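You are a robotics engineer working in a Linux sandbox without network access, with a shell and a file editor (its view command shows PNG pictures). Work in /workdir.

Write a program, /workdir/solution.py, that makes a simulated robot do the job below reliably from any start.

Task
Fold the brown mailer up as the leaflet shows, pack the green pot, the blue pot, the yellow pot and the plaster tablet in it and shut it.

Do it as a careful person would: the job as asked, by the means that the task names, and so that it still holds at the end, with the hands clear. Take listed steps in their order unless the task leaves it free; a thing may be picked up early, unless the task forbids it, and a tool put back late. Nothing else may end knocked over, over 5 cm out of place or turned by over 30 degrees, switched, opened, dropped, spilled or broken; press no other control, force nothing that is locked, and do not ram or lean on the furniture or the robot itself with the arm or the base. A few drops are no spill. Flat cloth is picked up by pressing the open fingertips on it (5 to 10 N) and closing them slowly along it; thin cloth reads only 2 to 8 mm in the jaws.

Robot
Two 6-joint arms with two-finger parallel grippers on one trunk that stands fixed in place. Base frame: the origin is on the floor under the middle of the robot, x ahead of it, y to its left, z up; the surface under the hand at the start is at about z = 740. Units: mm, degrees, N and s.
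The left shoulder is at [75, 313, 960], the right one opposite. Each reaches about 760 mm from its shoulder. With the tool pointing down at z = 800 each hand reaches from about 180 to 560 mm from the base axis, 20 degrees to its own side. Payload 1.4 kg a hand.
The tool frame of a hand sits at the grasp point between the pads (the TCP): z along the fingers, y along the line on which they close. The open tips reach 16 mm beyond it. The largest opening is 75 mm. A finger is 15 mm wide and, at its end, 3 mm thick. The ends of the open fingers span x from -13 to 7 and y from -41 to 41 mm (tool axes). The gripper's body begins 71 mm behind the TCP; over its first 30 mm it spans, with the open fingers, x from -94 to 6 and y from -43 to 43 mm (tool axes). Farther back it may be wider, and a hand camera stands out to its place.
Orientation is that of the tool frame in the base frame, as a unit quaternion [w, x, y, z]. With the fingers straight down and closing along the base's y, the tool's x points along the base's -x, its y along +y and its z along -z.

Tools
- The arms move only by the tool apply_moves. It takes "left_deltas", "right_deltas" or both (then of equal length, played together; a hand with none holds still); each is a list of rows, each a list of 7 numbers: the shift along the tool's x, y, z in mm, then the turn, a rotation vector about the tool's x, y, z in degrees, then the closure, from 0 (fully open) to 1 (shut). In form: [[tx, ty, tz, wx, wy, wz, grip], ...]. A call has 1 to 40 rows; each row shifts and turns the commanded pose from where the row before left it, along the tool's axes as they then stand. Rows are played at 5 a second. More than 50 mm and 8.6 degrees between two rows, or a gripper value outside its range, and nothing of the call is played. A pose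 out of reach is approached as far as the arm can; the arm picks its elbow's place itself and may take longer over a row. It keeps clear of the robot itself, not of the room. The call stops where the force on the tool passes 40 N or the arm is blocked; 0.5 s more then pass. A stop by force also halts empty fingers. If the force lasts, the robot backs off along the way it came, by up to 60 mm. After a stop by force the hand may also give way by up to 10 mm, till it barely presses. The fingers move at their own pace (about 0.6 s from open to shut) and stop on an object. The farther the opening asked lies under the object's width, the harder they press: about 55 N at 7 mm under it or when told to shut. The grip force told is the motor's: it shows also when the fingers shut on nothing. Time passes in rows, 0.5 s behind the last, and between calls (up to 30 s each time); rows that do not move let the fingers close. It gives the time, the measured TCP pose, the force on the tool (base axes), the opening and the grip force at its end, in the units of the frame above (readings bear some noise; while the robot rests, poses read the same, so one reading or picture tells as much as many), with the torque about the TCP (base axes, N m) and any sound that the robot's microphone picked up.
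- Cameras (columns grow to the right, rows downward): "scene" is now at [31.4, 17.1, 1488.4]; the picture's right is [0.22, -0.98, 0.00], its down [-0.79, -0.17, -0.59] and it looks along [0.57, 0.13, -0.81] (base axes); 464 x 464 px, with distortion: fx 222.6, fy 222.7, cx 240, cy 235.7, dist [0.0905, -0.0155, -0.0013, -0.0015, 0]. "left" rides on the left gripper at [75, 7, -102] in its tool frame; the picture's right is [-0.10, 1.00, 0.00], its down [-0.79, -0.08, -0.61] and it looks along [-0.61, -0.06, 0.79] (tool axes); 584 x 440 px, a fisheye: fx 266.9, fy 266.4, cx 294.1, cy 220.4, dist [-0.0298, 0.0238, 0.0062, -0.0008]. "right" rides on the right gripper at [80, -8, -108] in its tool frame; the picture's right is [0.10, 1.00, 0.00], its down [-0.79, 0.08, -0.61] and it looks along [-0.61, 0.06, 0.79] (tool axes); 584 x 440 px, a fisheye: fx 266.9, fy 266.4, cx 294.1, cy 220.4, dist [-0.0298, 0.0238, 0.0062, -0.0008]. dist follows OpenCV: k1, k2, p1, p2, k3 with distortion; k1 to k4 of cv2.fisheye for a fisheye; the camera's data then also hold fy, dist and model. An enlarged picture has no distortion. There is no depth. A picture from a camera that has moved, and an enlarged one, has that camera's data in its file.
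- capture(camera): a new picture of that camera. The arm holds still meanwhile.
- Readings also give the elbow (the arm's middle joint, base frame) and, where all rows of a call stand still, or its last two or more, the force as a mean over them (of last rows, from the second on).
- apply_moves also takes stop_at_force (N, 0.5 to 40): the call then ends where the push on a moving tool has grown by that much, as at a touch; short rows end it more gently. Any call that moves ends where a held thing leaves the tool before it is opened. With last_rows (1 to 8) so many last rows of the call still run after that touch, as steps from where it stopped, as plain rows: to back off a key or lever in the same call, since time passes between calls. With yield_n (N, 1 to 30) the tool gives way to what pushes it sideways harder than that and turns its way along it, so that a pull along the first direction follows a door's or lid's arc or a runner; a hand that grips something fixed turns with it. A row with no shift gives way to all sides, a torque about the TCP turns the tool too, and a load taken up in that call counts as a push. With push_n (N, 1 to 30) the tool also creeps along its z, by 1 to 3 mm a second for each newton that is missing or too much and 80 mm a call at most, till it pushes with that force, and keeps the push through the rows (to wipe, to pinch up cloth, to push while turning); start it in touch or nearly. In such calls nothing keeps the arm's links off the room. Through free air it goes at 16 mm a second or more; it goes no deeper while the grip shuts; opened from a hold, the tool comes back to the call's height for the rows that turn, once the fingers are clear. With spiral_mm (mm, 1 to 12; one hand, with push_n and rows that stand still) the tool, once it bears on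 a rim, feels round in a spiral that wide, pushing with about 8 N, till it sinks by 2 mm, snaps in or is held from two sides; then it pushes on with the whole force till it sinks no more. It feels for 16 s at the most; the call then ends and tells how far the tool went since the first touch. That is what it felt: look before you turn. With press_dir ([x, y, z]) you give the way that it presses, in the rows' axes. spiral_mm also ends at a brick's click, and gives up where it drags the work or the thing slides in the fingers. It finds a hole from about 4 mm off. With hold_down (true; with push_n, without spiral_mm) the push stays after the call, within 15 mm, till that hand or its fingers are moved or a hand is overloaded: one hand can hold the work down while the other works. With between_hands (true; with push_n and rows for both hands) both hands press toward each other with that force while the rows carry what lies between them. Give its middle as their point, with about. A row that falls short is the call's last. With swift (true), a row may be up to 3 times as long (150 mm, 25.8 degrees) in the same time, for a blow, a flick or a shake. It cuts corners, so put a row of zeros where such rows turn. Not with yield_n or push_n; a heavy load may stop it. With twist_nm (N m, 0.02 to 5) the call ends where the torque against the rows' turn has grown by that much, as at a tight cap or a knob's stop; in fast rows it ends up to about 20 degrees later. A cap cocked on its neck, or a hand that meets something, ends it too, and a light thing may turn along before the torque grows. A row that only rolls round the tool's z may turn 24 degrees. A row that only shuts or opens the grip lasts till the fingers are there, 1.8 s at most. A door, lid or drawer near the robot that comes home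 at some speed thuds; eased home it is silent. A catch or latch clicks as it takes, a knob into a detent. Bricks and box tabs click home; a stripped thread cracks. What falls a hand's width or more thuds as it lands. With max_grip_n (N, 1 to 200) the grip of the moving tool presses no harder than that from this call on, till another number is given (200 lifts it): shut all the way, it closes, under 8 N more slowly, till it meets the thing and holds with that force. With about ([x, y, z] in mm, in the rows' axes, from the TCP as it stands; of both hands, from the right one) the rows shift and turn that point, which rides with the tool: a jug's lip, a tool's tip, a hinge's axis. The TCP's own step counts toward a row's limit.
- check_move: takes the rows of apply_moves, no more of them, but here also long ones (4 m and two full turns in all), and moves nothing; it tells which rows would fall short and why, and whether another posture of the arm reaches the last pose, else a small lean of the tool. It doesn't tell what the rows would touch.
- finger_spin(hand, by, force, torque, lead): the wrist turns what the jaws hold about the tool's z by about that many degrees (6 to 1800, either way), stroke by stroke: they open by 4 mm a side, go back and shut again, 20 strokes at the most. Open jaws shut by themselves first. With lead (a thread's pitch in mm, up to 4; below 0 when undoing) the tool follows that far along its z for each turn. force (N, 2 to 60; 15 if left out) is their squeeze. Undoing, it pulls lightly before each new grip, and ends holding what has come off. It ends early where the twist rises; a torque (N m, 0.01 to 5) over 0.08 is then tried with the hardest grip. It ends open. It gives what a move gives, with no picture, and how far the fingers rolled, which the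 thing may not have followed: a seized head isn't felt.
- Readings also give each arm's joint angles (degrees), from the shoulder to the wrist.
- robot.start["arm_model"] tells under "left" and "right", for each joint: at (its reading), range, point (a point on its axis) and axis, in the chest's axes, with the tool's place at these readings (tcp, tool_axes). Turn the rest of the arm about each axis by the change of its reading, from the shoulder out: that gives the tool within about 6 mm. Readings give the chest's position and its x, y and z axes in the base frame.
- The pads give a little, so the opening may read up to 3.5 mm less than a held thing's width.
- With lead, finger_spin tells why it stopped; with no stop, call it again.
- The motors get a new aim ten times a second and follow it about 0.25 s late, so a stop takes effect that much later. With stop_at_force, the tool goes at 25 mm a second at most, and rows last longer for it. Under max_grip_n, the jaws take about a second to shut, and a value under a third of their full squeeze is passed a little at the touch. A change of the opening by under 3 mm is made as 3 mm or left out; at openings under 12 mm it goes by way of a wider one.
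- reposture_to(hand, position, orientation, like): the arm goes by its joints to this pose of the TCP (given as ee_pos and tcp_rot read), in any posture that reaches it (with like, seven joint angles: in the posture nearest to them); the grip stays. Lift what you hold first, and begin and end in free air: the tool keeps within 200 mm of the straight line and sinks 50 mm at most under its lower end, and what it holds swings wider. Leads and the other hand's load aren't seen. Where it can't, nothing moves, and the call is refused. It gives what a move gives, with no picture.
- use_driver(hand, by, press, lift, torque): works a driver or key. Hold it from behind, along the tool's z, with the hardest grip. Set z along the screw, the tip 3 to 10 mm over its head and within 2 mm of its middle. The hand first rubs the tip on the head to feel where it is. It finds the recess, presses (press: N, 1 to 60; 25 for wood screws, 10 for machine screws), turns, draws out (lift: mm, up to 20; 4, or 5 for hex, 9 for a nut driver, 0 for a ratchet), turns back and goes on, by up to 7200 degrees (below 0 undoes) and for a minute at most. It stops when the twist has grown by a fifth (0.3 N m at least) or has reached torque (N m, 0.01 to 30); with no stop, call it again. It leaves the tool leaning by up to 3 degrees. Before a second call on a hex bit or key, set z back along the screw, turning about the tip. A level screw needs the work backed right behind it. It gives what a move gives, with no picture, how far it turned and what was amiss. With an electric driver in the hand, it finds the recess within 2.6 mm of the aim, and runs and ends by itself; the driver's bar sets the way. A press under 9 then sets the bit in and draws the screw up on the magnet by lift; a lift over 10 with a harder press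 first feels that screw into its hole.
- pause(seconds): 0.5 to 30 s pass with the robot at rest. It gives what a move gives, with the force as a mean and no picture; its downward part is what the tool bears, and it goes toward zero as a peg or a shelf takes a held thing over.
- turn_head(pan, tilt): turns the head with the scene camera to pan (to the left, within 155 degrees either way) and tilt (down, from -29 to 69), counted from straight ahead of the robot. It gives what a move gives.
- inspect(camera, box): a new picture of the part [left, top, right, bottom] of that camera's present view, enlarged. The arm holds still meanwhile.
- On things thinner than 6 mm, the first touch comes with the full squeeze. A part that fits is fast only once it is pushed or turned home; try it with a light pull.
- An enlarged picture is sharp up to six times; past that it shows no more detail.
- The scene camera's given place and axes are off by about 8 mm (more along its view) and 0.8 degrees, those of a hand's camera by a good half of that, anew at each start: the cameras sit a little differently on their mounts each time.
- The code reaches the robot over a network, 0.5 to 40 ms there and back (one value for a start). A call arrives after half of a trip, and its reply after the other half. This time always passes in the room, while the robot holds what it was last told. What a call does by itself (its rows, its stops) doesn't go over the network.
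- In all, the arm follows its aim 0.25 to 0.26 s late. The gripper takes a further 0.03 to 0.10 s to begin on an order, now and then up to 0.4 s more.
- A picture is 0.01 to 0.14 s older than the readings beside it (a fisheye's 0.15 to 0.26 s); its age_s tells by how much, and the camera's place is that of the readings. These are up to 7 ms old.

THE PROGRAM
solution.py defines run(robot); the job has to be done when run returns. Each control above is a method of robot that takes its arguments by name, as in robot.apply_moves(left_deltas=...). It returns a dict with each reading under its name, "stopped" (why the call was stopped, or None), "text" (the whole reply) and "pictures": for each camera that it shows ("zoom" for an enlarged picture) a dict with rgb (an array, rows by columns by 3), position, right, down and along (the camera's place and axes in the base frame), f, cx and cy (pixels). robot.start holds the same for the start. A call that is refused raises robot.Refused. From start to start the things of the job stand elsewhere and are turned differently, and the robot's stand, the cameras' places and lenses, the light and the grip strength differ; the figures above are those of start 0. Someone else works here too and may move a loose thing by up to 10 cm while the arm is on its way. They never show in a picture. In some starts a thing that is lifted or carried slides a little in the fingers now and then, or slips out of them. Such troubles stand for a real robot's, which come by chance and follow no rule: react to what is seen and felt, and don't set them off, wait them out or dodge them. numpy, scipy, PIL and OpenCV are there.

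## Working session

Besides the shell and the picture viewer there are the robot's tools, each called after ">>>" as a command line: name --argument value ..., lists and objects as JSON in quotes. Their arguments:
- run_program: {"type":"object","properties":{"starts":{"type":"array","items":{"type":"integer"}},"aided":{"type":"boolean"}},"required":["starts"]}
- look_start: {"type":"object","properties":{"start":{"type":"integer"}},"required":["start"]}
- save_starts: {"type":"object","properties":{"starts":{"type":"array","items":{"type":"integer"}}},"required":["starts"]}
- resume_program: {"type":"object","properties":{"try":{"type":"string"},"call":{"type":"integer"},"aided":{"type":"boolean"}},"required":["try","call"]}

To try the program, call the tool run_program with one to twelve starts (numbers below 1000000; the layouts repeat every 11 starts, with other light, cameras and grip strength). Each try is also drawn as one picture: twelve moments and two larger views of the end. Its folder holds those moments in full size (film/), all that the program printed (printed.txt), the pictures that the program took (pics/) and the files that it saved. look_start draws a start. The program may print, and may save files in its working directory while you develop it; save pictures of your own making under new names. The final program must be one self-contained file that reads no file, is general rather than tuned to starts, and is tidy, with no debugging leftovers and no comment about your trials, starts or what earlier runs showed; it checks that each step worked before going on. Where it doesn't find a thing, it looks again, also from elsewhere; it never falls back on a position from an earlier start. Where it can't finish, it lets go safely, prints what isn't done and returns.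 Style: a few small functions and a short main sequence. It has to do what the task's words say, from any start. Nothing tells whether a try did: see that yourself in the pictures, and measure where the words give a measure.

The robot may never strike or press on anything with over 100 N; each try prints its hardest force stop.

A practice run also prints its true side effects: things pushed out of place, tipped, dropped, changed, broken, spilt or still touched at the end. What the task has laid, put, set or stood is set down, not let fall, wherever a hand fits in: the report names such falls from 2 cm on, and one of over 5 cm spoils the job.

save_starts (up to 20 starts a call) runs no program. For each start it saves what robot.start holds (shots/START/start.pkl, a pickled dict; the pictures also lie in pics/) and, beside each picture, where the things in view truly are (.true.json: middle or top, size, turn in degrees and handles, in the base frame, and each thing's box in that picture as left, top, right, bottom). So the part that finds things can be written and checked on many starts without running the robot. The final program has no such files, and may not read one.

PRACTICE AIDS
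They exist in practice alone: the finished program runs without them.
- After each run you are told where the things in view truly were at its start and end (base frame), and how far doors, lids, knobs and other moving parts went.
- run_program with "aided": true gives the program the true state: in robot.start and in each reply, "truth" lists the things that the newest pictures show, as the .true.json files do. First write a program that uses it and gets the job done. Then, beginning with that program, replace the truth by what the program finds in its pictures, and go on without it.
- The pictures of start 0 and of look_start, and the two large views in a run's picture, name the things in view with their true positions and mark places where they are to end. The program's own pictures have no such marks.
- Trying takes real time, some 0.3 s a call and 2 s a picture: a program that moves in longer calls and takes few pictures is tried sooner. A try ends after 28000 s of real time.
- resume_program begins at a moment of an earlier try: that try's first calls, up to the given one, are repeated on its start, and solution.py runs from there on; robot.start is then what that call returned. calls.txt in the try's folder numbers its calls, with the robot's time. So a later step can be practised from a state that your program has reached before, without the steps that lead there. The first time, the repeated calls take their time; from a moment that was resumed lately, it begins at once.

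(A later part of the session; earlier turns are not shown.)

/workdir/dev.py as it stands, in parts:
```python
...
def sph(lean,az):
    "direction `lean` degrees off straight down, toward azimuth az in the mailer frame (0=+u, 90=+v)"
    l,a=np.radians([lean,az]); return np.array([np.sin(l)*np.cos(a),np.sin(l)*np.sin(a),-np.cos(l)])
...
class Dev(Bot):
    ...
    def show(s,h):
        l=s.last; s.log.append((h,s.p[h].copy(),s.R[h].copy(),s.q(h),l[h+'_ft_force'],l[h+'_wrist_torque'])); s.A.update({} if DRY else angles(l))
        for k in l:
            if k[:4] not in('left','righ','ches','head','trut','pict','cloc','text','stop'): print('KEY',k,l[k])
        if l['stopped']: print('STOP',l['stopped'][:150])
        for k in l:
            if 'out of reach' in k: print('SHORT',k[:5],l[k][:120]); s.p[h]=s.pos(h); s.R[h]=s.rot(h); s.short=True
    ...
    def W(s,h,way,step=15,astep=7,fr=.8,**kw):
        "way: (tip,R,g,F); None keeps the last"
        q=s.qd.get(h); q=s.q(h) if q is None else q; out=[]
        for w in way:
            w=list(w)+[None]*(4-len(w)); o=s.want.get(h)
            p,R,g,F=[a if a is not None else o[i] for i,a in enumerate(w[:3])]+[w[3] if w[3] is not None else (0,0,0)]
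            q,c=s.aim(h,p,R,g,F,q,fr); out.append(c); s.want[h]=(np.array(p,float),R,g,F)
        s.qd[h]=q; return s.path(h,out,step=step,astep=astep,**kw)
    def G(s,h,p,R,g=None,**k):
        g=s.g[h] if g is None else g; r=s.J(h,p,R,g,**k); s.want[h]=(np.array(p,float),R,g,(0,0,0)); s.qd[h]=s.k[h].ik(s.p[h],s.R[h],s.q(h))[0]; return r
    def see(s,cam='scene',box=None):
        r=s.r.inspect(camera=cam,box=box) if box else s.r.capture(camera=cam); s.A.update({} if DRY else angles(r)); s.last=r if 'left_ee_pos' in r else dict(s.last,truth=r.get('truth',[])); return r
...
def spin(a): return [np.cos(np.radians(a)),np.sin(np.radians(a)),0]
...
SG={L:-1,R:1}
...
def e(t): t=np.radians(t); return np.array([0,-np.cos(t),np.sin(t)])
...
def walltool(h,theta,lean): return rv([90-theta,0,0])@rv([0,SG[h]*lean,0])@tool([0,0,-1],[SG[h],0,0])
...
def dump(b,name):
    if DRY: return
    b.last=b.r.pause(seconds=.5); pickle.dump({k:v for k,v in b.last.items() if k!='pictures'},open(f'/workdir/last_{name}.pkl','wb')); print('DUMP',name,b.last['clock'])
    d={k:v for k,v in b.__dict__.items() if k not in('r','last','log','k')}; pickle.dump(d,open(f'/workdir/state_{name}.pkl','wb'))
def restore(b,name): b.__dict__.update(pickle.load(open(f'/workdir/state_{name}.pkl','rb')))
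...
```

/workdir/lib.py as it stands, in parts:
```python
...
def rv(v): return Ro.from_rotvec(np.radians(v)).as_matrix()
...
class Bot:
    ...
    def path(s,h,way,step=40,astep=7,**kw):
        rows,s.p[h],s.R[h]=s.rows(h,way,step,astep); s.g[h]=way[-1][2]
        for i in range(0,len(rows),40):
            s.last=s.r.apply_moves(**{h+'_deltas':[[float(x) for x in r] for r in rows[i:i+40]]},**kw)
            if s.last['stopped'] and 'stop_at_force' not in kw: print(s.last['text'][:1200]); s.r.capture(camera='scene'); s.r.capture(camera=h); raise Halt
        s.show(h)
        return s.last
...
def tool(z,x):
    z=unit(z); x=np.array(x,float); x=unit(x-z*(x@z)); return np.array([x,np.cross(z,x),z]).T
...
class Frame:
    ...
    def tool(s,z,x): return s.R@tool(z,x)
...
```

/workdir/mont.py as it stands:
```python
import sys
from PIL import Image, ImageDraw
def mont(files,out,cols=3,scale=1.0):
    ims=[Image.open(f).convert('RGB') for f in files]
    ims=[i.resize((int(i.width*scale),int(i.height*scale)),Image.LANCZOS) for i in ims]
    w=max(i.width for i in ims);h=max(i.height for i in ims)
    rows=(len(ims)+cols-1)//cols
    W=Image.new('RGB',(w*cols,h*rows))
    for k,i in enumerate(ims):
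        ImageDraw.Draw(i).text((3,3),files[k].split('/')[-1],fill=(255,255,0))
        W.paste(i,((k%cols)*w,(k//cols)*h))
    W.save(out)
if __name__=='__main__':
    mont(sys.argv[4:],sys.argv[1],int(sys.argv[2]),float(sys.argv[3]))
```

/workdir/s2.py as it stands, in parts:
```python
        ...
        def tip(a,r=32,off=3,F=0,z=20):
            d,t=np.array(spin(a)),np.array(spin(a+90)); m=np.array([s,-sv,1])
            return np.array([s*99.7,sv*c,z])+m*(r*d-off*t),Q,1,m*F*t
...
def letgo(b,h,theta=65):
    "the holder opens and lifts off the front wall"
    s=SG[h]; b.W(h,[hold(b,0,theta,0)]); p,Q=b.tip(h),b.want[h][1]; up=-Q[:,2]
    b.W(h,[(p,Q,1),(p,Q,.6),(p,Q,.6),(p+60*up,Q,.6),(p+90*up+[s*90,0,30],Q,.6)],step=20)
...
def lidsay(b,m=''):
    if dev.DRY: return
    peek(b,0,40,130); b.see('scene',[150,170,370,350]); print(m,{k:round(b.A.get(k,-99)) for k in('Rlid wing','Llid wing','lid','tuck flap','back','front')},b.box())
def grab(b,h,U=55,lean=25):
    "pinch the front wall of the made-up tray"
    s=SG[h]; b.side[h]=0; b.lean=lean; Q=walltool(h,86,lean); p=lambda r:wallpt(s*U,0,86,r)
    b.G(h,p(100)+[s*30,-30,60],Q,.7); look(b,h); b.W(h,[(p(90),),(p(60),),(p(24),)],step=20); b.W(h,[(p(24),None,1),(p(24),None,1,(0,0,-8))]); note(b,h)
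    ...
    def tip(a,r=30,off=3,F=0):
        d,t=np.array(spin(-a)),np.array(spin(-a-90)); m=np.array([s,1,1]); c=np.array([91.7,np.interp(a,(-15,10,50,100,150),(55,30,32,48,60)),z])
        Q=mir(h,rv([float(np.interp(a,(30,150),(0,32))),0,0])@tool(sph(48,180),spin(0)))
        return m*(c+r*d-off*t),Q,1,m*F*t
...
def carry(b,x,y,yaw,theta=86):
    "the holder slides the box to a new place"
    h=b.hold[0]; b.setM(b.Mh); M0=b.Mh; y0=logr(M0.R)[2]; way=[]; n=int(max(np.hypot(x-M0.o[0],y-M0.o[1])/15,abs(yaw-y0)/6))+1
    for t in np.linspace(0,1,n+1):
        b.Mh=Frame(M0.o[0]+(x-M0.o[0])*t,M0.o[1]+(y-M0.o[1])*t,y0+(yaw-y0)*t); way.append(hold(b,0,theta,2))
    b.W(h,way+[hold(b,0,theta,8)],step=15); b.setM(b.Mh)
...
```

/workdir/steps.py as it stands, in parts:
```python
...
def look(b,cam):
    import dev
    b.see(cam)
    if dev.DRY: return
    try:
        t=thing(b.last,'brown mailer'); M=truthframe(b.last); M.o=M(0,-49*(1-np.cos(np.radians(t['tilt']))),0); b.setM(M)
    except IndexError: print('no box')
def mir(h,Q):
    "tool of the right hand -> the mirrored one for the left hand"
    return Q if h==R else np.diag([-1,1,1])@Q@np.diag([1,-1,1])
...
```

```bash
cd /workdir; cat steps.py model.py dry.py kin.py clear.py rect.py; ls runs | tail -5; ls runs/062*/ runs/062*/pics
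```

```text
from dev import *
def park(b,h,P,Q,yaw=None):
    b.setM(BASE); A=radial(h,P); az=lambda p:np.degrees(np.arctan2(p[1]+300*SG[h],p[0]-60))
    B=rv([0,0,az(Q)-az(P)])@A
    b.G(h,(*P,90),A,0.1); b.W(h,[((*P,30),),((*P,6),)],step=15)
    b.W(h,[((*P,6),None,1)],max_grip_n=20); w=b.last[h+'_grip_width']
    b.W(h,[((*P,70),)],step=25); b.G(h,(*Q,70),B); b.W(h,[((*Q,18),)]); b.W(h,[((*Q,5),)],step=5)
    b.W(h,[((*Q,5),None,.2)],max_grip_n=200); b.W(h,[((*Q,90),)],step=25); print('parked w',w)
def drag(b,M0,M1,turn,N=14):
    "one stroke from frame M0 to M1 (turn = yaw change)"
    b.setM(BASE); c0,c1=M0(0,45,0),M1(0,45,0); n=int(max(np.linalg.norm(c1-c0)/12,abs(turn)/5))+2; ways={}
    for h in (L,R):
        pts=[(c0+(c1-c0)*t+90*np.array(spin(-SG[h]*90+turn*(t-.5))))*[1,1,0]+[0,0,3] for t in np.linspace(0,1,n)]
        ways[h]=[(p,radial(h,p,lo=15),1,.3*N*unit(pts[min(i+1,n-1)]-pts[max(i-1,0)])+[0,0,-N]) for i,p in enumerate(pts)]
        b.G(h,pts[0]+[0,0,60],ways[h][0][1],1)
    at=lambda i,zs,F=(0,0,0):{h:[(w[i][0]+[0,0,z],w[i][1],1,F) for z in zs] for h,w in ways.items()}
    b.W2(at(0,[40,22,12,8,4,0])); b.W2(at(0,[0],(0,0,-N/2))); b.W2(at(0,[0],(0,0,-N))); b.W2(ways); b.W2(at(-1,[0],(0,0,-N/2))); b.W2(at(-1,[5,30,60]))
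def lift(b,U=-40,lean=30,T=50):
    WT=lambda tt,ln,yaw:rv([0,0,yaw])@walltool(L,tt,ln)
    Q=WT(76,-8,15); b.side[L]=-np.sign(Q[2,1]); b.G(L,(U,-112,50),Q,.15); H=(35,82)
    RH=tool(sph(22,165),spin(-25)); b.G(R,(*H,70),RH,1); b.W(R,[((*H,12),)]); b.W(R,[((*H,2),)],step=4); b.W(R,[((*H,2),None,None,(0,-2,-22))],step=25); b.see(L)
    b.W(L,[((U,-110,8),)]); b.W(L,[((U,-110,0),None,None,(0,0,-3))],step=4); z0=b.tip(L)[2]
    b.W(L,[((U,-100,z0),None,None,(0,0,-3)),((U,-100,z0),None,None,(0,6,-3))],step=8); dv=b.tip(L)[1]+100; print('z0',z0,'dv',dv,b.box())
    for seg in ([(0,76,-8,15,51,6),(2,76,-8,15,51,6),(4,76,0,15,51,6)],[(5,76,15,15,51,6),(5,76,30,15,51,6)],[(6,66,30,5,51,6),(8,56,30,0,51,6)],[(14,52,30,0,51,6),(20,50,30,0,50,6)],[(28,50,30,0,46,5),(36,T,lean,0,36,3),(44,T,lean,0,26,1),(T,T,lean,0,20,0)]):
        b.W(L,[(wallpt(U,t,t,r)-1.5*n_(t)+(0,dv*(t<40),z0*(t<40)),WT(tt,ln,yaw),None,-f*e(t)+(.5+t/60)*n_(t)) for t,tt,ln,yaw,r,f in seg],step=8)
        print(b.sb(L,'front','back','lid'))
        if seg[0][0]==14: b.W(R,[((*H,2),None,None,(0,-3,-14))],step=25)
    b.see(L)
    b.W(L,[(wallpt(U,T,T,20),None,g,1.5*n_(T)) for g in(.35,.55,.75,.9,1,1)]); b.side[L]=0
    print('pinch',b.sb(L,'front','back','lid'),b.last['left_grip_width'])
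    b.W(R,[((*H,5),),((60,90,60),),((220,60,120),)],step=30)
def held(h,x,y,az,beta,theta,F=(0,0,0),U=-40,r=20,lean=30,dz=0):
    Q=rv([0,0,az-90]); return np.array([x,y,dz])+Q@wallpt(U,beta,theta,r),Q@walltool(h,theta,lean),1,Q@np.array(F,float)
def pitch(b):
    b.setM(BASE); S=lambda m='':print(m,b.sb(L,'front','back','lid'))
    b.W(L,[held(L,406-22*t,27-52*t,-2+60*t,50+10*t,50+15*t,dz=8) for t in np.linspace(0,1,7)])
    b.W(L,[held(L,400-.53*d,-.85*d,58,t,t,(0,1.5,-4)) for t,d in zip(range(70,141,10),(30,30,25,15,5,0,0,0))]+[held(L,400,0,58,156,156,(0,0,-10))]); b.last=b.r.pause(seconds=5); b.show(L); S('top')
    b.W(L,[held(L,400,0,58,t,t,dz=z) for t,z in((135,5),(120,15),(105,20),(90,20),(75,20))],step=20); S('back'); b.W(L,[held(L,400,0,58-58*t,70-50*t,75+15*t,dz=12) for t in np.linspace(0,1,8)]+[held(L,400,0,0,8,90,dz=5)],step=20)
    b.W(L,[held(L,400,0,0,0,85,(0,0,-8))],step=8); S('down')
from model import at
def grip(b,h):
    "remember where the holder has the front wall"
    b.hold=(h,b.tip(h)[0],b.tip(h)[2]-1.5,b.tip(h)[1]-wallpt(0,0,85,b.tip(h)[2]-1.5)[1]); print('hold',b.hold)
def hold(b,beta,theta,N=10):
    h,U,r,dv=b.hold; Mh=getattr(b,'Mh',b.M); T=b.M.R.T@Mh.R
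    return (b.M.inv(Mh(*(wallpt(U,beta,theta,r)+[0,dv,0]))),T@walltool(h,theta,30),1,np.array([0,0,-N]))
def look(b,cam):
    import dev
    b.see(cam)
    if dev.DRY: return
    try:
        t=thing(b.last,'brown mailer'); M=truthframe(b.last); M.o=M(0,-49*(1-np.cos(np.radians(t['tilt']))),0); b.setM(M)
    except IndexError: print('no box')
def mir(h,Q):
    "tool of the right hand -> the mirrored one for the left hand"
    return Q if h==R else np.diag([-1,1,1])@Q@np.diag([1,-1,1])
def ears(b,h,order=('front','back')):
    s=SG[h]; n='R' if s>0 else 'L'; b.side[h]=0
    for w in order:
        sv=-1 if w=='front' else 1; ear=n+w+' ear'; Q=mir(h,tool(sph(35,170 if w=='front' else 155),spin(0 if w=='front' else 15)))
        tip=lambda a,r=24,off=5:at({'front':b.A['front'],'back':b.A['back'],ear:a},ear,s*(99.7+r),sv*(49+31),-off)
        b.G(h,tip(-30,30)+[s*50,0,50],Q,1); look(b,h); b.W(h,[(tip(-30,28),)],step=20); print('start',b.tip(h)-tip(-30,28))
        b.W(h,[(tip(a),) for a in range(-10,136,15)]+[(tip(148,26,0),None,None,1.5*unit(tip(150)-tip(140)))],step=10); b.see(h)
        b.last=b.r.pause(seconds=3); b.show(h); print(ear,b.sb(h,ear,'front','back'))
        b.W(h,[(tip(a,28,8),) for a in(115,90,60)]+[(tip(50,30,10)+[s*30,0,60],)],step=20); b.see(h); print(ear,'rest',b.sb(h,ear,'front','back'))
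def roll(b,h):
    s=SG[h]; n='R' if s>0 else 'L'; o=b.hold[0]; V=-20; names=(n+'outer',n+'wall top',n+'inner',n+'front ear',n+'back ear','front','back')
    RT=lambda lean:mir(h,rv([0,lean,0])@rv([15,0,0])@tool([0,0,-1],[0,-1,0]))
    b.side[h]=np.sign(RT(45)[2,1]); pt=lambda u,z,lean,w,F=(0,0,0):((s*u,V,z),RT(lean),1-w/75,np.array(F)*[s,1,1])
    S=lambda m='':print(m,b.sb(h,*names),b.last[h+'_grip_width'])
    b.G(h,*pt(240,50,45,0)[:3]); b.W(o,[hold(b,10,80,0),hold(b,22,85,0),hold(b,36,90,0)]); b.see(h); S('pitched')
    b.W(h,[pt(225,14,45,0),pt(196,12,45,0),pt(190,30,45,0)],step=10); S('under')
    b.W(o,[hold(b,22,80,0),hold(b,10,72,0),hold(b,0,72,10)]); b.see(h); S('laid')
    b.W(h,[pt(178,48,45,0),pt(170,58,45,15),pt(160,68,45,35),pt(150,74,45,58)],step=10); S('opened')
    b.W(h,[pt(130,82,45,58),pt(110,84,45,58),pt(92,80,45,58)],step=10); b.see(h); S('up')
    b.W(o,[hold(b,0,82),hold(b,0,90)]); S('front up')
    for p in((78,75,45,58),(65,69,45,58),(62,53,31,52),(67,35,18,41),(80,23,9,26),(95,18,0,11),(98,18,0,0)):
        b.W(h,[pt(*p)],step=8); b.see(h); S(p)
    b.see()

def names(h): n='R' if h==R else 'L'; return (n+'outer',n+'wall top',n+'inner',n+'front ear',n+'back ear','front','back','lid')
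def backup(b):
    S=lambda m='':print(m,b.sb(L,*names(R)),b.last['left_grip_width'])
    p,Q=b.tip(L),b.want[L][1]; b.W(L,[(p,Q,1),(p,Q,.7),(p+[-30,0,60],Q,.7),(p+[-130,0,90],Q,.5)],step=20); b.see(L); S('released')
    ear=lambda a,u=-122,r=20:np.array([u,49,1.5])+r*e(180-a); a=b.A['back']; Q=walltool(L,100,42)
    b.G(L,ear(a,-190,70),Q,.45); b.see(L); b.W(L,[(ear(a,-150,40),),(ear(a),)],step=12); b.see(L); S('at ear')
    b.W(L,[(ear(a),None,g) for g in(.7,.85,1,1)]); S('pinched')
    for t in(85,90,95):
        b.W(L,[(ear(t),walltool(L,180-t,42),1,(0,0,-10))],step=8); S(t)
    b.see(L); b.W(L,[(ear(90),walltool(L,90,42),1),(ear(90),None,.6),(ear(90,-190,70),None,.6)]); b.see(L); S('left')
def tilt(b,h,ang,N=0):
    "the holder of a side wall rolls the box about that wall's foot"
    p,Q=b.side_hold; Z=rv([0,SG[h]*ang,0]); c=np.array([SG[h]*104,0,0]); return (c+Z@(p-c),Z@Q,1,(0,0,-N))
def roll2(b,h,V=-20):
    s=SG[h]; o=L if h==R else R
    RT=lambda lean:mir(h,rv([0,lean,0])@rv([22,0,0])@tool([0,0,-1],[0,-1,0]))
    b.side[h]=np.sign(RT(45)[2,1]); pt=lambda u,z,lean,w,F=(0,0,0):((s*u,V,z),RT(lean),1-w/75,np.array(F)*[s,1,1])
    S=lambda m='':print(m,b.sb(h,*names(h)),b.last[h+'_grip_width'])
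    b.G(h,*pt(250,60,45,0)[:3]); b.W(o,[tilt(b,o,5),tilt(b,o,10)]); b.see(h); S('tilted')
    b.W(h,[pt(228,14,45,0),pt(194,12,45,0),pt(190,30,45,0)],step=10); S('under')
    b.W(o,[tilt(b,o,4),tilt(b,o,0,10)]); S('laid')
    b.W(h,[pt(178,48,45,0),pt(170,58,45,15),pt(160,68,45,35),pt(150,74,45,58)],step=10); S('opened')
    b.W(h,[pt(130,82,45,58),pt(110,84,45,58),pt(92,80,45,58)],step=10); b.see(h); S('up')
    for p in((78,75,45,58),(65,69,45,58),(62,53,31,52),(67,35,18,41),(80,23,9,26),(95,18,0,11),(98,18,0,0)):
        b.W(h,[pt(*p)],step=8); S(p)
    b.see(h); print(b.last['text'][-300:])
def sidetool(b,h,V=-20,vl=15):
    s=SG[h]; RT=lambda lean:mir(h,rv([0,lean,0])@rv([vl,0,0])@tool([0,0,-1],[0,-1,0]))
    return RT,(lambda u,z,lean,w,F=(0,0,0):((s*u,V,z),RT(lean),1-w/75,np.array(F)*[s,1,1]))
def precrease(b,h):
    o=b.hold[0]; RT,pt=sidetool(b,h,-15); b.side[h]=0; S=lambda m='':print(m,b.sb(h,*names(h)))
    b.G(h,*pt(250,50,45,0)[:3]); b.W(o,[hold(b,10,80,0),hold(b,25,88,0)]); look(b,h); S('pitched')
    b.W(h,[pt(225,10,45,0),pt(194,9,45,0),pt(190,26,45,0)],step=10); S('under')
    b.W(o,[hold(b,10,85,0),hold(b,0,85,10)]); S('laid')
    arc=lambda a,r=38,F=0:pt(154.5+r*np.cos(np.radians(a))+4*np.sin(np.radians(a)),1.5+r*np.sin(np.radians(a))-4*np.cos(np.radians(a)),45,0,(0,0,-F))
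    b.W(h,[arc(a) for a in range(45,166,15)]+[arc(168,38,1.5)],step=10); b.see(h); S('over')
    b.last=b.r.pause(seconds=3); b.show(h); b.W(h,[arc(a,42) for a in(140,110,80)]+[pt(200,60,45,0)],step=20); b.see(h); S('rest')
def roll3(b,h):
    o=b.hold[0]; RT,pt=sidetool(b,h); up=np.sign(RT(45)[2,1]); S=lambda m='':print(m,b.sb(h,*names(h)),b.last[h+'_grip_width'])
    b.side[h]=-up; b.G(h,*pt(200,50,45,72)[:3]); b.W(o,[hold(b,10,80,0),hold(b,25,88,0)]); look(b,h); S('pitched')
    b.W(h,[pt(180,8,45,72),pt(145,7,45,72),pt(140,16,45,72)],step=10); S('under')
    b.W(o,[hold(b,10,88,0),hold(b,0,92,10)]); look(b,h); S('laid')
    b.W(h,[pt(130,22,45,72),pt(118,26,45,72),pt(108,28,45,66)],step=10); b.see(h); S('up')
    b.side[h]=up
    for p in((62,72,45,62),(62,53,31,52),(67,35,18,41),(80,23,10,26),(92,18,3,14),(95,18,2,10.5)):
        b.W(h,[pt(*p)],step=8); S(p)
    b.see(h); print(b.last['text'][-200:])
def roll4(b,h):
    o=b.hold[0]; RT,pt=sidetool(b,h); b.side[h]=np.sign(RT(45)[2,1]); S=lambda m='':print(m,b.sb(h,*names(h)),b.last[h+'_grip_width'])
    b.G(h,*pt(270,60,45,0)[:3]); b.W(o,[hold(b,t,90,0) for t in(10,20,30)]); look(b,h); S('pitched')
    b.W(h,[pt(228,12,45,0),pt(196,10,45,0),pt(190,28,45,0)],step=10); S('under')
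    b.W(o,[hold(b,15,82,0),hold(b,5,75,0),hold(b,0,75,10)]); look(b,h); S('laid')
    b.W(h,[pt(178,48,45,0),pt(170,58,45,15),pt(160,68,45,35),pt(150,74,45,58)],step=10); S('opened')
    b.W(h,[pt(130,82,45,58),pt(110,84,45,58),pt(92,80,45,58)],step=10); S('up')
    b.W(o,[hold(b,0,85),hold(b,0,95)]); look(b,'scene'); S('front up'); dump(b,'up')
    for p in((78,75,45,58),(65,69,45,58),(62,53,31,52),(67,35,18,41),(80,23,10,26),(90,18,3,16),(94,18,2,12),(96,18,2,9)):
        b.W(h,[pt(*p)],step=8); S(p)
    print(b.last['text'][-200:])

def nudge(b,h):
    s=SG[h]; Q=mir(h,tool(sph(55,170),spin(0))); b.side[h]=0; S=lambda m='':print(m,b.sb(h,*names(h)))
    p=lambda a,u=112,off=7:at({'back':a},'lid',s*u,160,-off)
    b.G(h,p(60,190),Q,1); look(b,'scene'); b.W(h,[(p(60),)],step=20); b.W(h,[(p(a),) for a in(66,72,78,84,87)],step=10); S('pushed')
    b.W(h,[(p(a),) for a in(80,72,64)]+[(p(64,190),)],step=10); S('rest')
def rails(b,h,N=12,lam=38,u=76):
    s=SG[h]; b.side[h]=0; Q=mir(h,rv([4,0,0])@rv([0,0,4])@tool(sph(lam,180),spin(180))); S=lambda m='':print(m,b.sb(h,*names(h)),b.last[h+'_grip_width'])
    pt=lambda z,w,F=0:((s*u,0,z),Q,1-w/75,(0,0,-F))
    b.G(h,*pt(110,48)[:3]); look(b,h); b.W(h,[pt(70,48),pt(58,48)],step=15); b.see(h); S('above')
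    b.W(h,[pt(50,48),pt(47,48,3)],step=5); b.see(h); S('touch')
    for z,w,F in((44,40,5),(41,32,7),(38,24,9),(36,16,N)):
        b.W(h,[pt(z,w,F)],step=5); b.see(h); S(w)
import numpy as np
from lib import rv
# name: (parent, hinge point, outward direction, outline in the flat blank)
def mirror(P): return [(-u,v) for u,v in P]
def sym(P): return P+mirror(P)[::-1]
PANELS={'base':(None,(0,0),(0,0),sym([(103,-49.2),(103,49)])),
 'front':('base',(0,-49.2),(0,-1),sym([(0,-89),(8,-92),(11,-100),(99.7,-100),(99.7,-49.2)])),
 'back':('base',(0,49),(0,1),sym([(99.7,49),(99.7,100.3)])),
 'lid':('back',(0,100.3),(0,1),sym([(91.7,100.3),(91.7,194.4)])),
 'tuck':('lid',(0,194.4),(0,1),sym([(87,194.4),(87,219),(84,229),(77,236),(67,239)]))}
for s,n in((1,'R'),(-1,'L')):
    m=(lambda P:P) if s>0 else mirror
    PANELS.update({n+'front ear':('front',(s*99.7,0),(s,0),m([(99.7,-51),(140,-51),(144.5,-55),(144.5,-82),(120,-97),(99.7,-98)])),
     n+'back ear':('back',(s*99.7,0),(s,0),m([(99.7,51),(140,51),(144.5,55),(144.5,82),(120,97),(99.7,98)])),
     n+'outer':('base',(s*103.3,0),(s,0),m([(103.3,-50),(154.5,-50),(154.5,50),(103.3,50)])),
     n+'wall top':(n+'outer',(s*154.5,0),(s,0),m([(154.5,-46),(161.2,-46),(161.2,46),(154.5,46)])),
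     n+'inner':(n+'wall top',(s*161.2,0),(s,0),m([(161.2,-46),(210,-43.5),(210,-10),(212.5,-10),(212.5,10),(210,10),(210,43.5),(161.2,46)])),
     n+'lid wing':('lid',(s*91.7,0),(s,0),m([(91.7,102),(107,107),(121,118),(130,131),(133,142),(133,172),(91.7,188)]))})
def frames(A):
    T={}
    for n,(par,p,d,_) in PANELS.items():
        if par is None: T[n]=(np.eye(3),np.array([0,0,1.5])); continue
        Q=rv(np.cross([*d,0],[0,0,1])*A.get(n,0)); p=np.array([*p,0.]); Rp,tp=T[par]; T[n]=(Rp@Q,tp+Rp@(p-Q@p))
    return T
def outline(A):
    return {n:np.c_[PANELS[n][3],np.zeros(len(PANELS[n][3]))]@Q.T+t for n,(Q,t) in frames(A).items()}
import cv2
def _fill(P,st=4):
    P=np.array(P,np.float32); g=np.stack(np.meshgrid(np.arange(P[:,0].min(),P[:,0].max()+.1,st),np.arange(P[:,1].min(),P[:,1].max()+.1,st)),-1).reshape(-1,2)
    g=[x for x in g if cv2.pointPolygonTest(P,(float(x[0]),float(x[1])),False)>=0]+[a+(b-a)*t for a,b in zip(P,np.roll(P,1,0)) for t in np.linspace(0,1,int(np.linalg.norm(b-a)/st)+2)]
    return np.c_[np.array(g),np.zeros(len(g))]
FILL={n:_fill(v[3]) for n,v in PANELS.items()}
def clouds(A): return {n:FILL[n]@Q.T+t for n,(Q,t) in frames(A).items()}
def at(A,n,u,v,w=0): Q,t=frames(A)[n]; return Q@[u,v,w]+t
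"""Kinematic dry run of solution.py: joint margins, table clearance and hand-hand clearance."""
import sys,json,pickle,runpy,numpy as np
from scipy.spatial.distance import cdist
from scipy.spatial.transform import Rotation as Ro
from kin import Kin
def finger_pts(w):
    P=[]
    for z,x0,t in [(16,-4,2),(8,-9,4),(0,-15,6),(-10,-24,9),(-20,-36,13),(-30,-50,18),(-40,-70,23),(-48,-92,25),(-58,-94,25),(-70,-94,25)]:
        for x in np.linspace(x0,6,int((6-x0)/12)+2):
            for s in(-1,1):
                for y in(w/2,w/2+t): P.append([x,s*y,z])
    return np.array(P)
def box(x,y,z,st=14):
    g=[np.linspace(a,b,int((b-a)/st)+2) for a,b in(x,y,z)]; P=np.stack(np.meshgrid(*g),-1).reshape(-1,3)
    return P[np.any([(P[:,i]==g[i][0])|(P[:,i]==g[i][-1]) for i in range(3)],0)]
BODY=np.vstack([box((-94,6),(-43,43),(-90,-62)),box((-82,-8),(-36,36),(-150,-90)),box((58,104),(-24,24),(-135,-95)),box((0,60),(-8,8),(-140,-125))])
def hand(p,R,w): return np.vstack([finger_pts(w),BODY])@R.T+p
def envelope(p,R,w,pts):
    F=finger_pts(w); H=hand(p,R,w); A=[np.linspace(pts[i],pts[i+1],n) for i,n in((1,8),(2,14),(3,6),(4,4))]
    return np.vstack([H]+A),np.r_[np.full(len(F),7.),np.where(BODY[:,0]>7,7.,14.),np.full(28,54.),np.full(4,25.)]
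PART=['fin']*len(finger_pts(0))+['cam' if x>7 else 'body' for x in BODY[:,0]]+['upper']*8+['fore']*14+['w1']*6+['w2']*4
class Refused(Exception): pass
class Fake:
    Refused=Refused; phys=True
    def __init__(s,n,start=None):
        st=pickle.load(open(f'/workdir/shots/{n}/start.pkl','rb')); s.k={h:Kin(st,h) for h in('left','right')}
        s.pics=dict(st['pictures'],zoom=st['pictures']['scene']); s.start=start or st; s.start.setdefault('truth',json.load(open(f'/workdir/shots/{n}/pics/000_scene.true.json'))['things']+[dict(name='brown mailer '+x,now=0) for x in ('front wall','back wall','lid')])
        s.q={h:np.array(s.start[h+'_joint angles'])[[0,1,3,4,5,6]] for h in s.k}
        s.p={h:s.k[h].fk(s.q[h])[0] for h in s.k}; s.R={h:s.k[h].fk(s.q[h])[1] for h in s.k}; s.w={h:75. for h in s.k}; s.n=0; s.t=0
    def reply(s,**k):
        r=dict(s.start); r['clock']=round(s.t,1)
        for h in s.k:
            q=Ro.from_matrix(s.R[h]).as_quat(); r[h+'_ee_pos']=s.p[h].tolist(); r[h+'_tcp_rot']=[q[3],*q[:3]]; r[h+'_joint angles']=np.insert(s.q[h],2,0).round(1).tolist(); r[h+'_grip_width']=s.w[h]
        r['pictures']=s.pics; return r
    def cloud(s,h):
        P,r=envelope(s.p[h],s.R[h],s.w[h],s.k[h].fk(s.q[h])[2]); return P,r
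    def apply_moves(s,left_deltas=None,right_deltas=None,**k):
        s.n+=1; D={h:d for h,d in(('left',left_deltas),('right',right_deltas)) if d}; n=len(list(D.values())[0]); assert n<=40; s.t+=.2*n+.5
        bad={}
        for i in range(n):
            for h,d in D.items():
                r=np.array(d[i]); assert np.linalg.norm(r[:3])<=50 and np.linalg.norm(r[3:6])<=8.6,r
                s.p[h]=s.p[h]+s.R[h]@r[:3]; s.R[h]=s.R[h]@Ro.from_rotvec(np.radians(r[3:6])).as_matrix(); s.w[h]=75*(1-r[6])
                s.q[h],e,m=s.k[h].ik(s.p[h],s.R[h],s.q[h])
                if e>1 or m<3: bad[h+' joints']=(s.q[h].round().tolist(),round(e))
                P=s.cloud(h)[0]; tipz=(s.p[h][2]+(s.R[h]@np.array([[0,0],[s.w[h]/2,-s.w[h]/2],[16,16]]))[2]).min()
                H=hand(s.p[h],s.R[h],s.w[h]); body=H[((H-s.p[h])@s.R[h][:,2])<-25][:,2].min()+max(0,740-tipz)
                if body<748 and s.phys: bad[h+' body z']=round(body-740)
            (A,a),(B,b)=s.cloud('left'),s.cloud('right'); D2=cdist(A,B)-a[:,None]-b; soft=np.isin(PART,['fin','cam'])*(0 if s.phys else 99); D2=D2+soft[:,None]+soft; d=D2.min(); ia,ib=divmod(D2.argmin(),len(B))
            if d<0: bad['gap']=min(bad.get('gap',(99,)),(round(d),PART[ia],PART[ib],i))
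            for h in D:
                P,r=s.cloud(h); e=(np.linalg.norm(np.maximum(0,np.maximum([-60,-380,880]-P,P-[130,380,925])),axis=1)-np.minimum(r,45))[np.array(PART)!='upper'].min()
                if e<0: bad[h+' plate']=round(e)
        if bad: print('!! call',s.n,bad)
        return s.reply()
    def __getattr__(s,name):
        def f(**k): s.n+=1; return s.reply()
        return f
if __name__=='__main__':
    import io,contextlib,dev
    dev.DRY=True
    for phys in(False,True):
        f=Fake(int(sys.argv[1])) if sys.argv[1].isdigit() else Fake(0,pickle.load(open(f'/workdir/last_{sys.argv[1]}.pkl','rb')))
        f.phys=phys; out=io.StringIO()
        if phys: dev.KP[:]=1e9
        try:
            with contextlib.redirect_stdout(out): runpy.run_path(sys.argv[2] if len(sys.argv)>2 else 'solution.py')['run'](f)
        finally:
            print('\n'.join(l for l in out.getvalue().split('\n') if l.startswith('!!'))); print('phys' if phys else 'cmd','calls',f.n,'time',round(f.t))
import numpy as np,pickle
from scipy.spatial.transform import Rotation as Ro
J=[0,1,3,4,5,6]
def rot(a,t):
    K=np.array([[0,-a[2],a[1]],[a[2],0,-a[0]],[-a[1],a[0],0]]); return np.eye(3)+np.sin(t)*K+(1-np.cos(t))*K@K
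class Kin:
    def __init__(s,start,h):
        m=start['arm_model'][h]; c=np.array(start['chest position'])
        s.q0=np.array(m['at'])[J]; s.pt=np.array(m['point'])[J]+c; s.ax=np.array(m['axis'])[J]; s.ax/=np.linalg.norm(s.ax,axis=1)[:,None]
        s.lim=np.array(m['range'])[J]; s.tcp=np.array(m['tcp'])+c; s.R0=Ro.from_matrix(np.array(m['tool_axes']).T).as_matrix()
    def fk(s,q):
        R=np.eye(3);t=np.zeros(3);pts=[];axs=[]
        for i in range(6):
            pts.append(R@s.pt[i]+t); axs.append(R@s.ax[i])
            Q=rot(s.ax[i],np.radians(q[i]-s.q0[i])); t=t+R@(s.pt[i]-Q@s.pt[i]); R=R@Q
        return R@s.tcp+t,R@s.R0,np.array(pts),np.array(axs)
    def jac(s,q):
        p,R,pts,axs=s.fk(q); return np.vstack([np.cross(axs,p-pts).T,axs.T])
    def ik(s,p,R,q=None,n=60):
        q=np.array([20,35,80,50,90,0.]) if q is None else np.array(q,float)
        for i in range(n):
            a,A,pts,axs=s.fk(q); e=np.r_[p-a,200*Ro.from_matrix(R@A.T).as_rotvec()]
            if np.linalg.norm(e)<0.05: break
            Jm=np.vstack([np.cross(axs,a-pts).T,200*axs.T])
            d=np.degrees(np.linalg.solve(Jm.T@Jm+25*np.eye(6),Jm.T@e)); q=q+d*min(1,20/np.abs(d).max())
            q[:5]=np.clip(q[:5],s.lim[:5,0],s.lim[:5,1])
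        q[5]=(q[5]+180)%360-180
        return q,np.linalg.norm(e),np.minimum(q-s.lim[:,0],s.lim[:,1]-q).min()
"""Static clearance tools in the mailer frame."""
import pickle,numpy as np
from scipy.spatial import cKDTree
from lib import *
from dev import sph
from scipy.spatial.distance import cdist
from dry import envelope,hand,finger_pts,BODY
from kin import Kin
ST=pickle.load(open('/workdir/shots/0/start.pkl','rb')); K={h:Kin(ST,h) for h in('left','right')}
def conf(h,M,tip,R,w=0,side=0):
    "returns dict with hand cloud, arm cloud (base frame), joints, error, margin"
    R=M.R@R; p=M(*tip)-R@np.array([1,side*w/2,16]); k=K[h]
    q0=np.array([np.degrees(np.arctan2(p[1]-k.pt[0][1],p[0]-k.pt[0][0])),35,80,50,90,0.])
    q,e,m=k.ik(p,R,q0); pts=k.fk(q)[2]
    A=np.vstack([np.linspace(pts[i],pts[i+1],8) for i in(1,2,3,4)])
    return dict(E=envelope(p,R,w,pts),H=hand(p,R,w),A=A,q=q,e=e,m=m if e<1 else -e)
def gap(a,b,r=40):
    t=cKDTree(a['H']); u=cKDTree(b['H'])
    return dict(hh=t.query(b['H'])[0].min(),ha=t.query(b['A'])[0].min()-r,ah=u.query(a['A'])[0].min()-r,aa=cKDTree(a['A']).query(b['A'])[0].min()-2*r)
def rnd(d): return {k:round(v) for k,v in d.items()}
def egap(a,b):
    (A,r),(B,s)=a['E'],b['E']; return (cdist(A,B)-r[:,None]-s).min()
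from dev import spin
import model
def dense(w):
    P=[]
    zs=np.array([16,8,0,-10,-20,-30,-40,-48,-58,-70]); x0=[-4,-9,-15,-24,-36,-50,-70,-92,-94,-94]; t0=[2,4,6,9,13,18,23,25,25,25]
    for z in np.r_[16:-20:-4,-20:-71:-8]:
        a,t=np.interp(-z,-zs,x0),np.interp(-z,-zs,t0)
        for x in np.linspace(a,6,int((6-a)/5)+2):
            for s in(-1,1):
                for y in(w/2,w/2+t): P.append([x,s*y,z])
    return np.vstack([P,BODY])
_D={}
def handm(tip,Q,w=0,side=0):
    if w not in _D: _D[w]=dense(w)
    return (_D[w]-[1,side*w/2,16])@Q.T+tip
def boxgap(H,A,skip=()):
    t=cKDTree(H); return min((t.query(C)[0].min()-1.5,n) for n,C in model.clouds(A).items() if n not in skip)
import json,numpy as np,cv2
from PIL import Image
def load(p):
    d=json.load(open(p+'.json')); d['rgb']=np.array(Image.open(p+'.png').convert('RGB')); return d
def project(c,P):
    P=np.asarray(P,float); v=P-np.array(c['position']); x=v@np.array(c['right']); y=v@np.array(c['down']); z=v@np.array(c['along'])
    m=c.get('model'); 
    if m=='fisheye':
        r=np.hypot(x,y)+1e-9; th=np.arctan2(r,z); k=c['dist']; t=th*(1+k[0]*th**2+k[1]*th**4+k[2]*th**6+k[3]*th**8); a=x/r*t; b=y/r*t
    else:
        a=x/z;b=y/z
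        if m=='radial':
            k1,k2,p1,p2,k3=c['dist']; r2=a*a+b*b; s=1+k1*r2+k2*r2**2+k3*r2**3
            a,b=a*s+2*p1*a*b+p2*(r2+2*a*a), b*s+p1*(r2+2*b*b)+2*p2*a*b
    return np.stack([c['cx']+c['f']*a,c['cy']+c.get('fy',c['f'])*b],-1)
def ortho(c,o,yaw,xr,yr,s,z=743):
    xs=np.arange(xr[0],xr[1],1/s); ys=np.arange(yr[1],yr[0],-1/s); X,Y=np.meshgrid(xs,ys)
    a=np.radians(yaw); P=np.stack([o[0]+X*np.cos(a)-Y*np.sin(a),o[1]+X*np.sin(a)+Y*np.cos(a),0*X+z],-1)
    uv=project(c,P).astype(np.float32)-0.5
    return cv2.remap(c['rgb'],uv[...,0],uv[...,1],cv2.INTER_CUBIC)
058_start0
059_start0
060_start0
061_start0
062_start0
runs/062_start0/:
calls.txt
film
film.png
pics
printed.txt
solution.py

runs/062_start0/pics:
312_left.json
312_left.png
317_right.json
317_right.png
320_scene.json
320_scene.png
321_zoom.json
321_zoom.png
322_zoom.json
322_zoom.png
324_scene.json
324_scene.png
325_zoom.json
325_zoom.png
326_zoom.json
326_zoom.png
329_scene.json
329_scene.png
330_zoom.json
330_zoom.png
331_zoom.json
331_zoom.png
333_scene.json
333_scene.png
334_zoom.json
334_zoom.png
335_zoom.json
335_zoom.png
340_scene.json
340_scene.png
342_right.json
342_right.png
347_left.json
347_left.png
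350_scene.json
350_scene.png
351_zoom.json
351_zoom.png
352_zoom.json
352_zoom.png
354_scene.json
354_scene.png
355_zoom.json
355_zoom.png
356_zoom.json
356_zoom.png
359_scene.json
359_scene.png
360_zoom.json
360_zoom.png
361_zoom.json
361_zoom.png
363_scene.json
363_scene.png
364_zoom.json
364_zoom.png
365_zoom.json
365_zoom.png
```

View /workdir/start0/pics/000_scene.png

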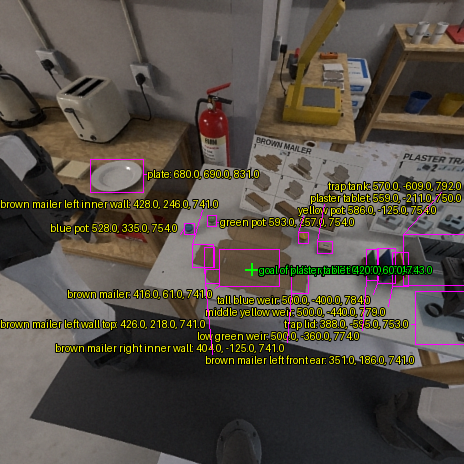

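```bash
cd /workdir; python3 mont.py m.png 3 0.8 runs/062_start0/pics/312_left.png runs/062_start0/pics/317_right.png runs/062_start0/pics/322_zoom.png runs/062_start0/pics/340_scene.png runs/062_start0/pics/347_left.png runs/062_start0/pics/365_zoom.png; tail -30 runs/062_start0/printed.txt
```

```text
hold [-56.2  21.3  -0.4]
[120.1  18.   96.8] {'Rlid wing': 12, 'Llid wing': 1, 'lid': 0, 'tuck flap': 1, 'back': 92, 'front': 92}  box[ 1 -5  6] yaw-99.0 tilt5
[ 87.4  28.4 113.3] {'Rlid wing': 6, 'Llid wing': 1, 'lid': 10, 'tuck flap': 1, 'back': 92, 'front': 91}  box[ 0 -5  5] yaw-99.0 tilt4
[ 77.   75.8 116.9] {'Rlid wing': 2, 'Llid wing': 1, 'lid': 2, 'tuck flap': 1, 'back': 92, 'front': 88}  box[-10   1   2] yaw-94.0 tilt0
rest {'Rlid wing': 0, 'Llid wing': 1, 'lid': 0, 'tuck flap': 1, 'back': 91, 'front': 89}  box[-9 -2  3] yaw-96.0 tilt2
DUMP wingR 457.2
hold [56.8 22.5 -2.4]
[-119.8   17.3   93.8] {'Rlid wing': 0, 'Llid wing': 33, 'lid': 0, 'tuck flap': 1, 'back': 92, 'front': 92}  box[-1 -3  3] yaw-80.0 tilt2
[-90.7  11.9  96.9] {'Rlid wing': 0, 'Llid wing': 97, 'lid': 1, 'tuck flap': 1, 'back': 91, 'front': 89}  box[0 0 2] yaw-81.0 tilt0
[-67.9  51.4  98.1] {'Rlid wing': 0, 'Llid wing': 152, 'lid': -5, 'tuck flap': 1, 'back': 91, 'front': 89}  box[3 4 1] yaw-83.0 tilt0
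rest {'Rlid wing': 0, 'Llid wing': 87, 'lid': -5, 'tuck flap': 1, 'back': 89, 'front': 89}  box[3 4 2] yaw-83.0 tilt0
DUMP wings 485.4
```

View /workdir/m.png

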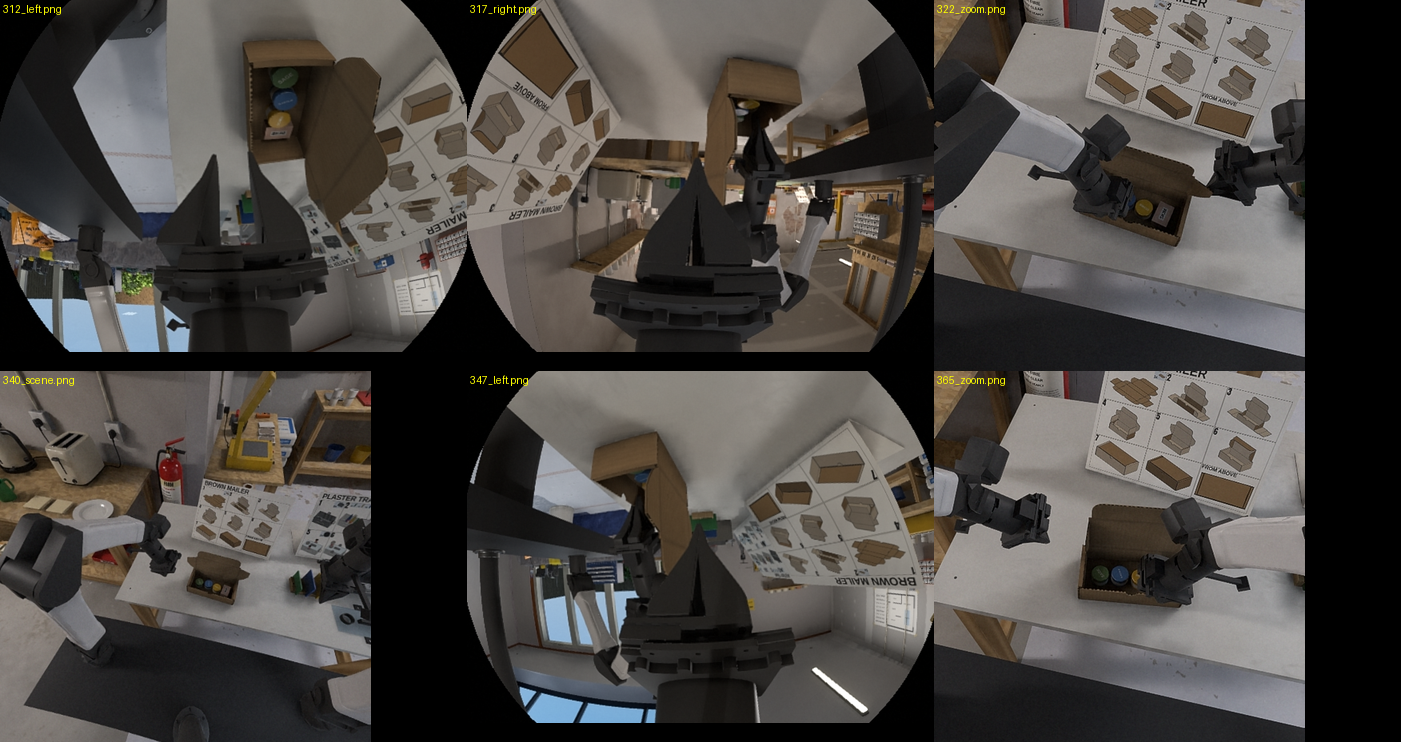

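```bash
cd /workdir; cat >> s2.py <<'EOF'
def toptool(h,t,lean): return walltool(h,t,lean)
def top(b,h,U=35,lean=30,z=164):
    "pinch the upright lid by its flap"
    s=SG[h]; b.side[h]=0; Q=walltool(h,90,lean); p=np.array([s*U,50,z]); up=-Q[:,2]
    b.G(h,p+85*up,Q,.45); look(b,'scene'); b.W(h,[(p+50*up,),(p,)],step=20); b.W(h,[(p,None,g) for g in(.65,.8,.9,1,1)]+[(p,None,1,(0,0,-6))]); print('top',b.last[h+'_grip_width']); b.top=p,Q,up
def untop(b,h):
    p,Q=b.tip(h),b.want[h][1]; up=-Q[:,2]; b.W(h,[(p,Q,1),(p,Q,.6),(p,Q,.6),(p+60*up,),(p+100*up+[SG[h]*80,0,0],)],step=25)
def wing3(b,h,z=100,w=45,dwell=3,spinz=8):
    s=SG[h]; Q=mir(h,rv([0,0,spinz])@tool(sph(33,180),spin(180))); b.side[h]=-np.sign(Q[1,1])
    pt=lambda u,v,w=w,F=(0,0,0),dz=0:((s*u,v,z+dz),Q,1-w/75,np.array(F)*[s,1,1])
    b.G(h,*pt(190,75,dz=70)[:3]); look(b,'scene'); b.W(h,[pt(150,75,dz=20),pt(112,75)],step=20)
    b.W(h,[pt(110,50,F=(0,-2,0)),pt(109,30,F=(-1.5,-2.5,0))],step=10); lidsay(b,b.tip(h))
    b.W(h,[pt(99,26,F=(-3,0,0)),pt(85,26,F=(-3,1,0)),pt(73,30,F=(-2,2,0))],step=10); lidsay(b,b.tip(h))
    b.W(h,[pt(72,32,26),pt(71,38,17),pt(71,43,10),pt(71,43,10)],step=10); b.last=b.r.pause(seconds=dwell); b.show(h); b.see(h); lidsay(b,(b.tip(h),b.last[h+'_grip_width'],b.last[h+'_finger_force']))
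    b.W(h,[pt(72,36,24),pt(76,26,40),pt(100,22,45),pt(140,22,dz=20),pt(190,10,dz=60)],step=20); lidsay(b,'rest')
def flap2(b,h,top=100,lean=30,U=35,r=16,dwell=3,back=4):
    s=SG[h]
    def pt(a,up=0,g=1,N=0):
        Q=walltool(h,90-a,lean); return np.array([s*U,50+back*a/top,147])+r*e(90-a)-up*Q[:,2],Q,g,(0,0,-N)
    b.W(h,[pt(a,N=5) for a in np.linspace(0,top,8)],astep=8); b.last=b.r.pause(seconds=dwell); b.show(h); lidsay(b,b.tip(h))
    b.W(h,[pt(a) for a in np.linspace(top,55,4)]+[pt(55,0,.7),pt(55,0,.7),pt(55,50,.7),pt(55,80,.7)],step=25,astep=8); lidsay(b,'rest')
def shut(b,h,lean=15,U=0):
    s=SG[h]; QQ=lambda f:walltool(h,90-f,lean); front=-np.sign(QQ(0)[1,1]); b.side[h]=front
    d=lambda a:e(90-a)
    def pt(al,th,f,r=28,up=0,extra=2,N=0):
        C=np.array([U,50,52.7])+94*d(al); p=C+r*d(al+th)-2.5*d(al+th+90); j=e(180-f)*0+np.array([0,np.cos(np.radians(f)),np.sin(np.radians(f))]); n=-d(al+90)
        w=((C+1.5*n-p)@n)/(j@n)+extra; return p+[0,0,up],QQ(f),1-w/75,(0,0,-N)
    p,Q,g,_=pt(0,60,0,extra=12); b.G(h,p+[0,0,60],Q,g); look(b,'scene'); b.W(h,[pt(0,60,0,up=25,extra=12),pt(0,60,0,extra=10)],step=15)
    for seg in([(0,75,0),(3,95,0),(10,112,0)],[(20,120,0),(35,120,5)],[(50,120,12),(60,120,18)],[(70,120,22)]):
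        b.W(h,[pt(*x,N=2) for x in seg],step=10); b.see(h); lidsay(b,(b.tip(h),b.last[h+'_grip_width']))
    b.side[h]=-front; bk=lambda al,f,w,N=0,up=0:(np.array([U,50,52.7+up])+60*d(al)-2*d(al+90),QQ(f),1-w/75,(0,0,-N))
    b.W(h,[bk(71,12,40,2),bk(73,0,55,2),bk(78,0,70,2)],step=10); lidsay(b,b.tip(h))
    b.W(h,[bk(85,0,70,3),bk(92,0,70,5),bk(93,0,70,8)],step=6); b.last=b.r.pause(seconds=5); b.show(h); lidsay(b,b.tip(h))
    b.W(h,[bk(90,0,70),bk(90,0,70,up=30),bk(90,0,70,up=100)],step=15); lidsay(b,'end')
EOF
cat > solution.py <<'EOF'
import sys,os; sys.path.insert(0,'/workdir')
from s2 import *
import dev
def run(robot):
    b=Dev(robot); restore(b,'packed'); grab(b,L,70,40); carry(b,410,0,-90); letgo(b,L,86); look(b,'scene'); dump(b,'straight')
    top(b,L); wing3(b,R); untop(b,L); dump(b,'wingR'); top(b,R); wing3(b,L); dump(b,'wings'); flap2(b,R); dump(b,'flap'); shut(b,R); dump(b,'shut')
EOF
python3 dry.py packed
```

```text
cmd calls 35 time 63Traceback (most recent call last):
  File "/workdir/dry.py", line 67, in <module>
    with contextlib.redirect_stdout(out): runpy.run_path(sys.argv[2] if len(sys.argv)>2 else 'solution.py')['run'](f)
                                          ~~~~~~~~~~~~~~~~~~~~~~~~~~~~~~~~~~~~~~~~~~~~~~~~~~~~~~~~~~~~~~~~~~~~~~~~^^^
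  File "solution.py", line 6, in run
    top(b,L); wing3(b,R); untop(b,L); dump(b,'wingR'); top(b,R); wing3(b,L); dump(b,'wings'); flap2(b,R); dump(b,'flap'); shut(b,R); dump(b,'shut')
                                                                                              ~~~~~^^^^^
  File "/workdir/s2.py", line 155, in flap2
    b.W(h,[pt(a,N=5) for a in np.linspace(0,top,8)],astep=8); b.last=b.r.pause(seconds=dwell); b.show(h); lidsay(b,b.tip(h))
    ~~~^^^^^^^^^^^^^^^^^^^^^^^^^^^^^^^^^^^^^^^^^^^^^^^^^^^^^
  File "/workdir/dev.py", line 44, in W
    q,c=s.aim(h,p,R,g,F,q,fr); out.append(c); s.want[h]=(np.array(p,float),R,g,F)
        ~~~~~^^^^^^^^^^^^^^^^
  File "/workdir/dev.py", line 33, in aim
    k=s.k[h]; P,Q,g=s.pose(h,p,R,g); q1,e,m=k.ik(P,Q,q); assert e<1 and m>0,(h,p,q1,e,m)
                                                                ^^^^^^^^^^^
AssertionError: ('right', array([ 35. ,  37.5, 148.2]), array([ 45.7,  41.5, 146. , -88. , 105.6, -86.8]), np.float64(29.261065938891456), np.float64(0.0))
```

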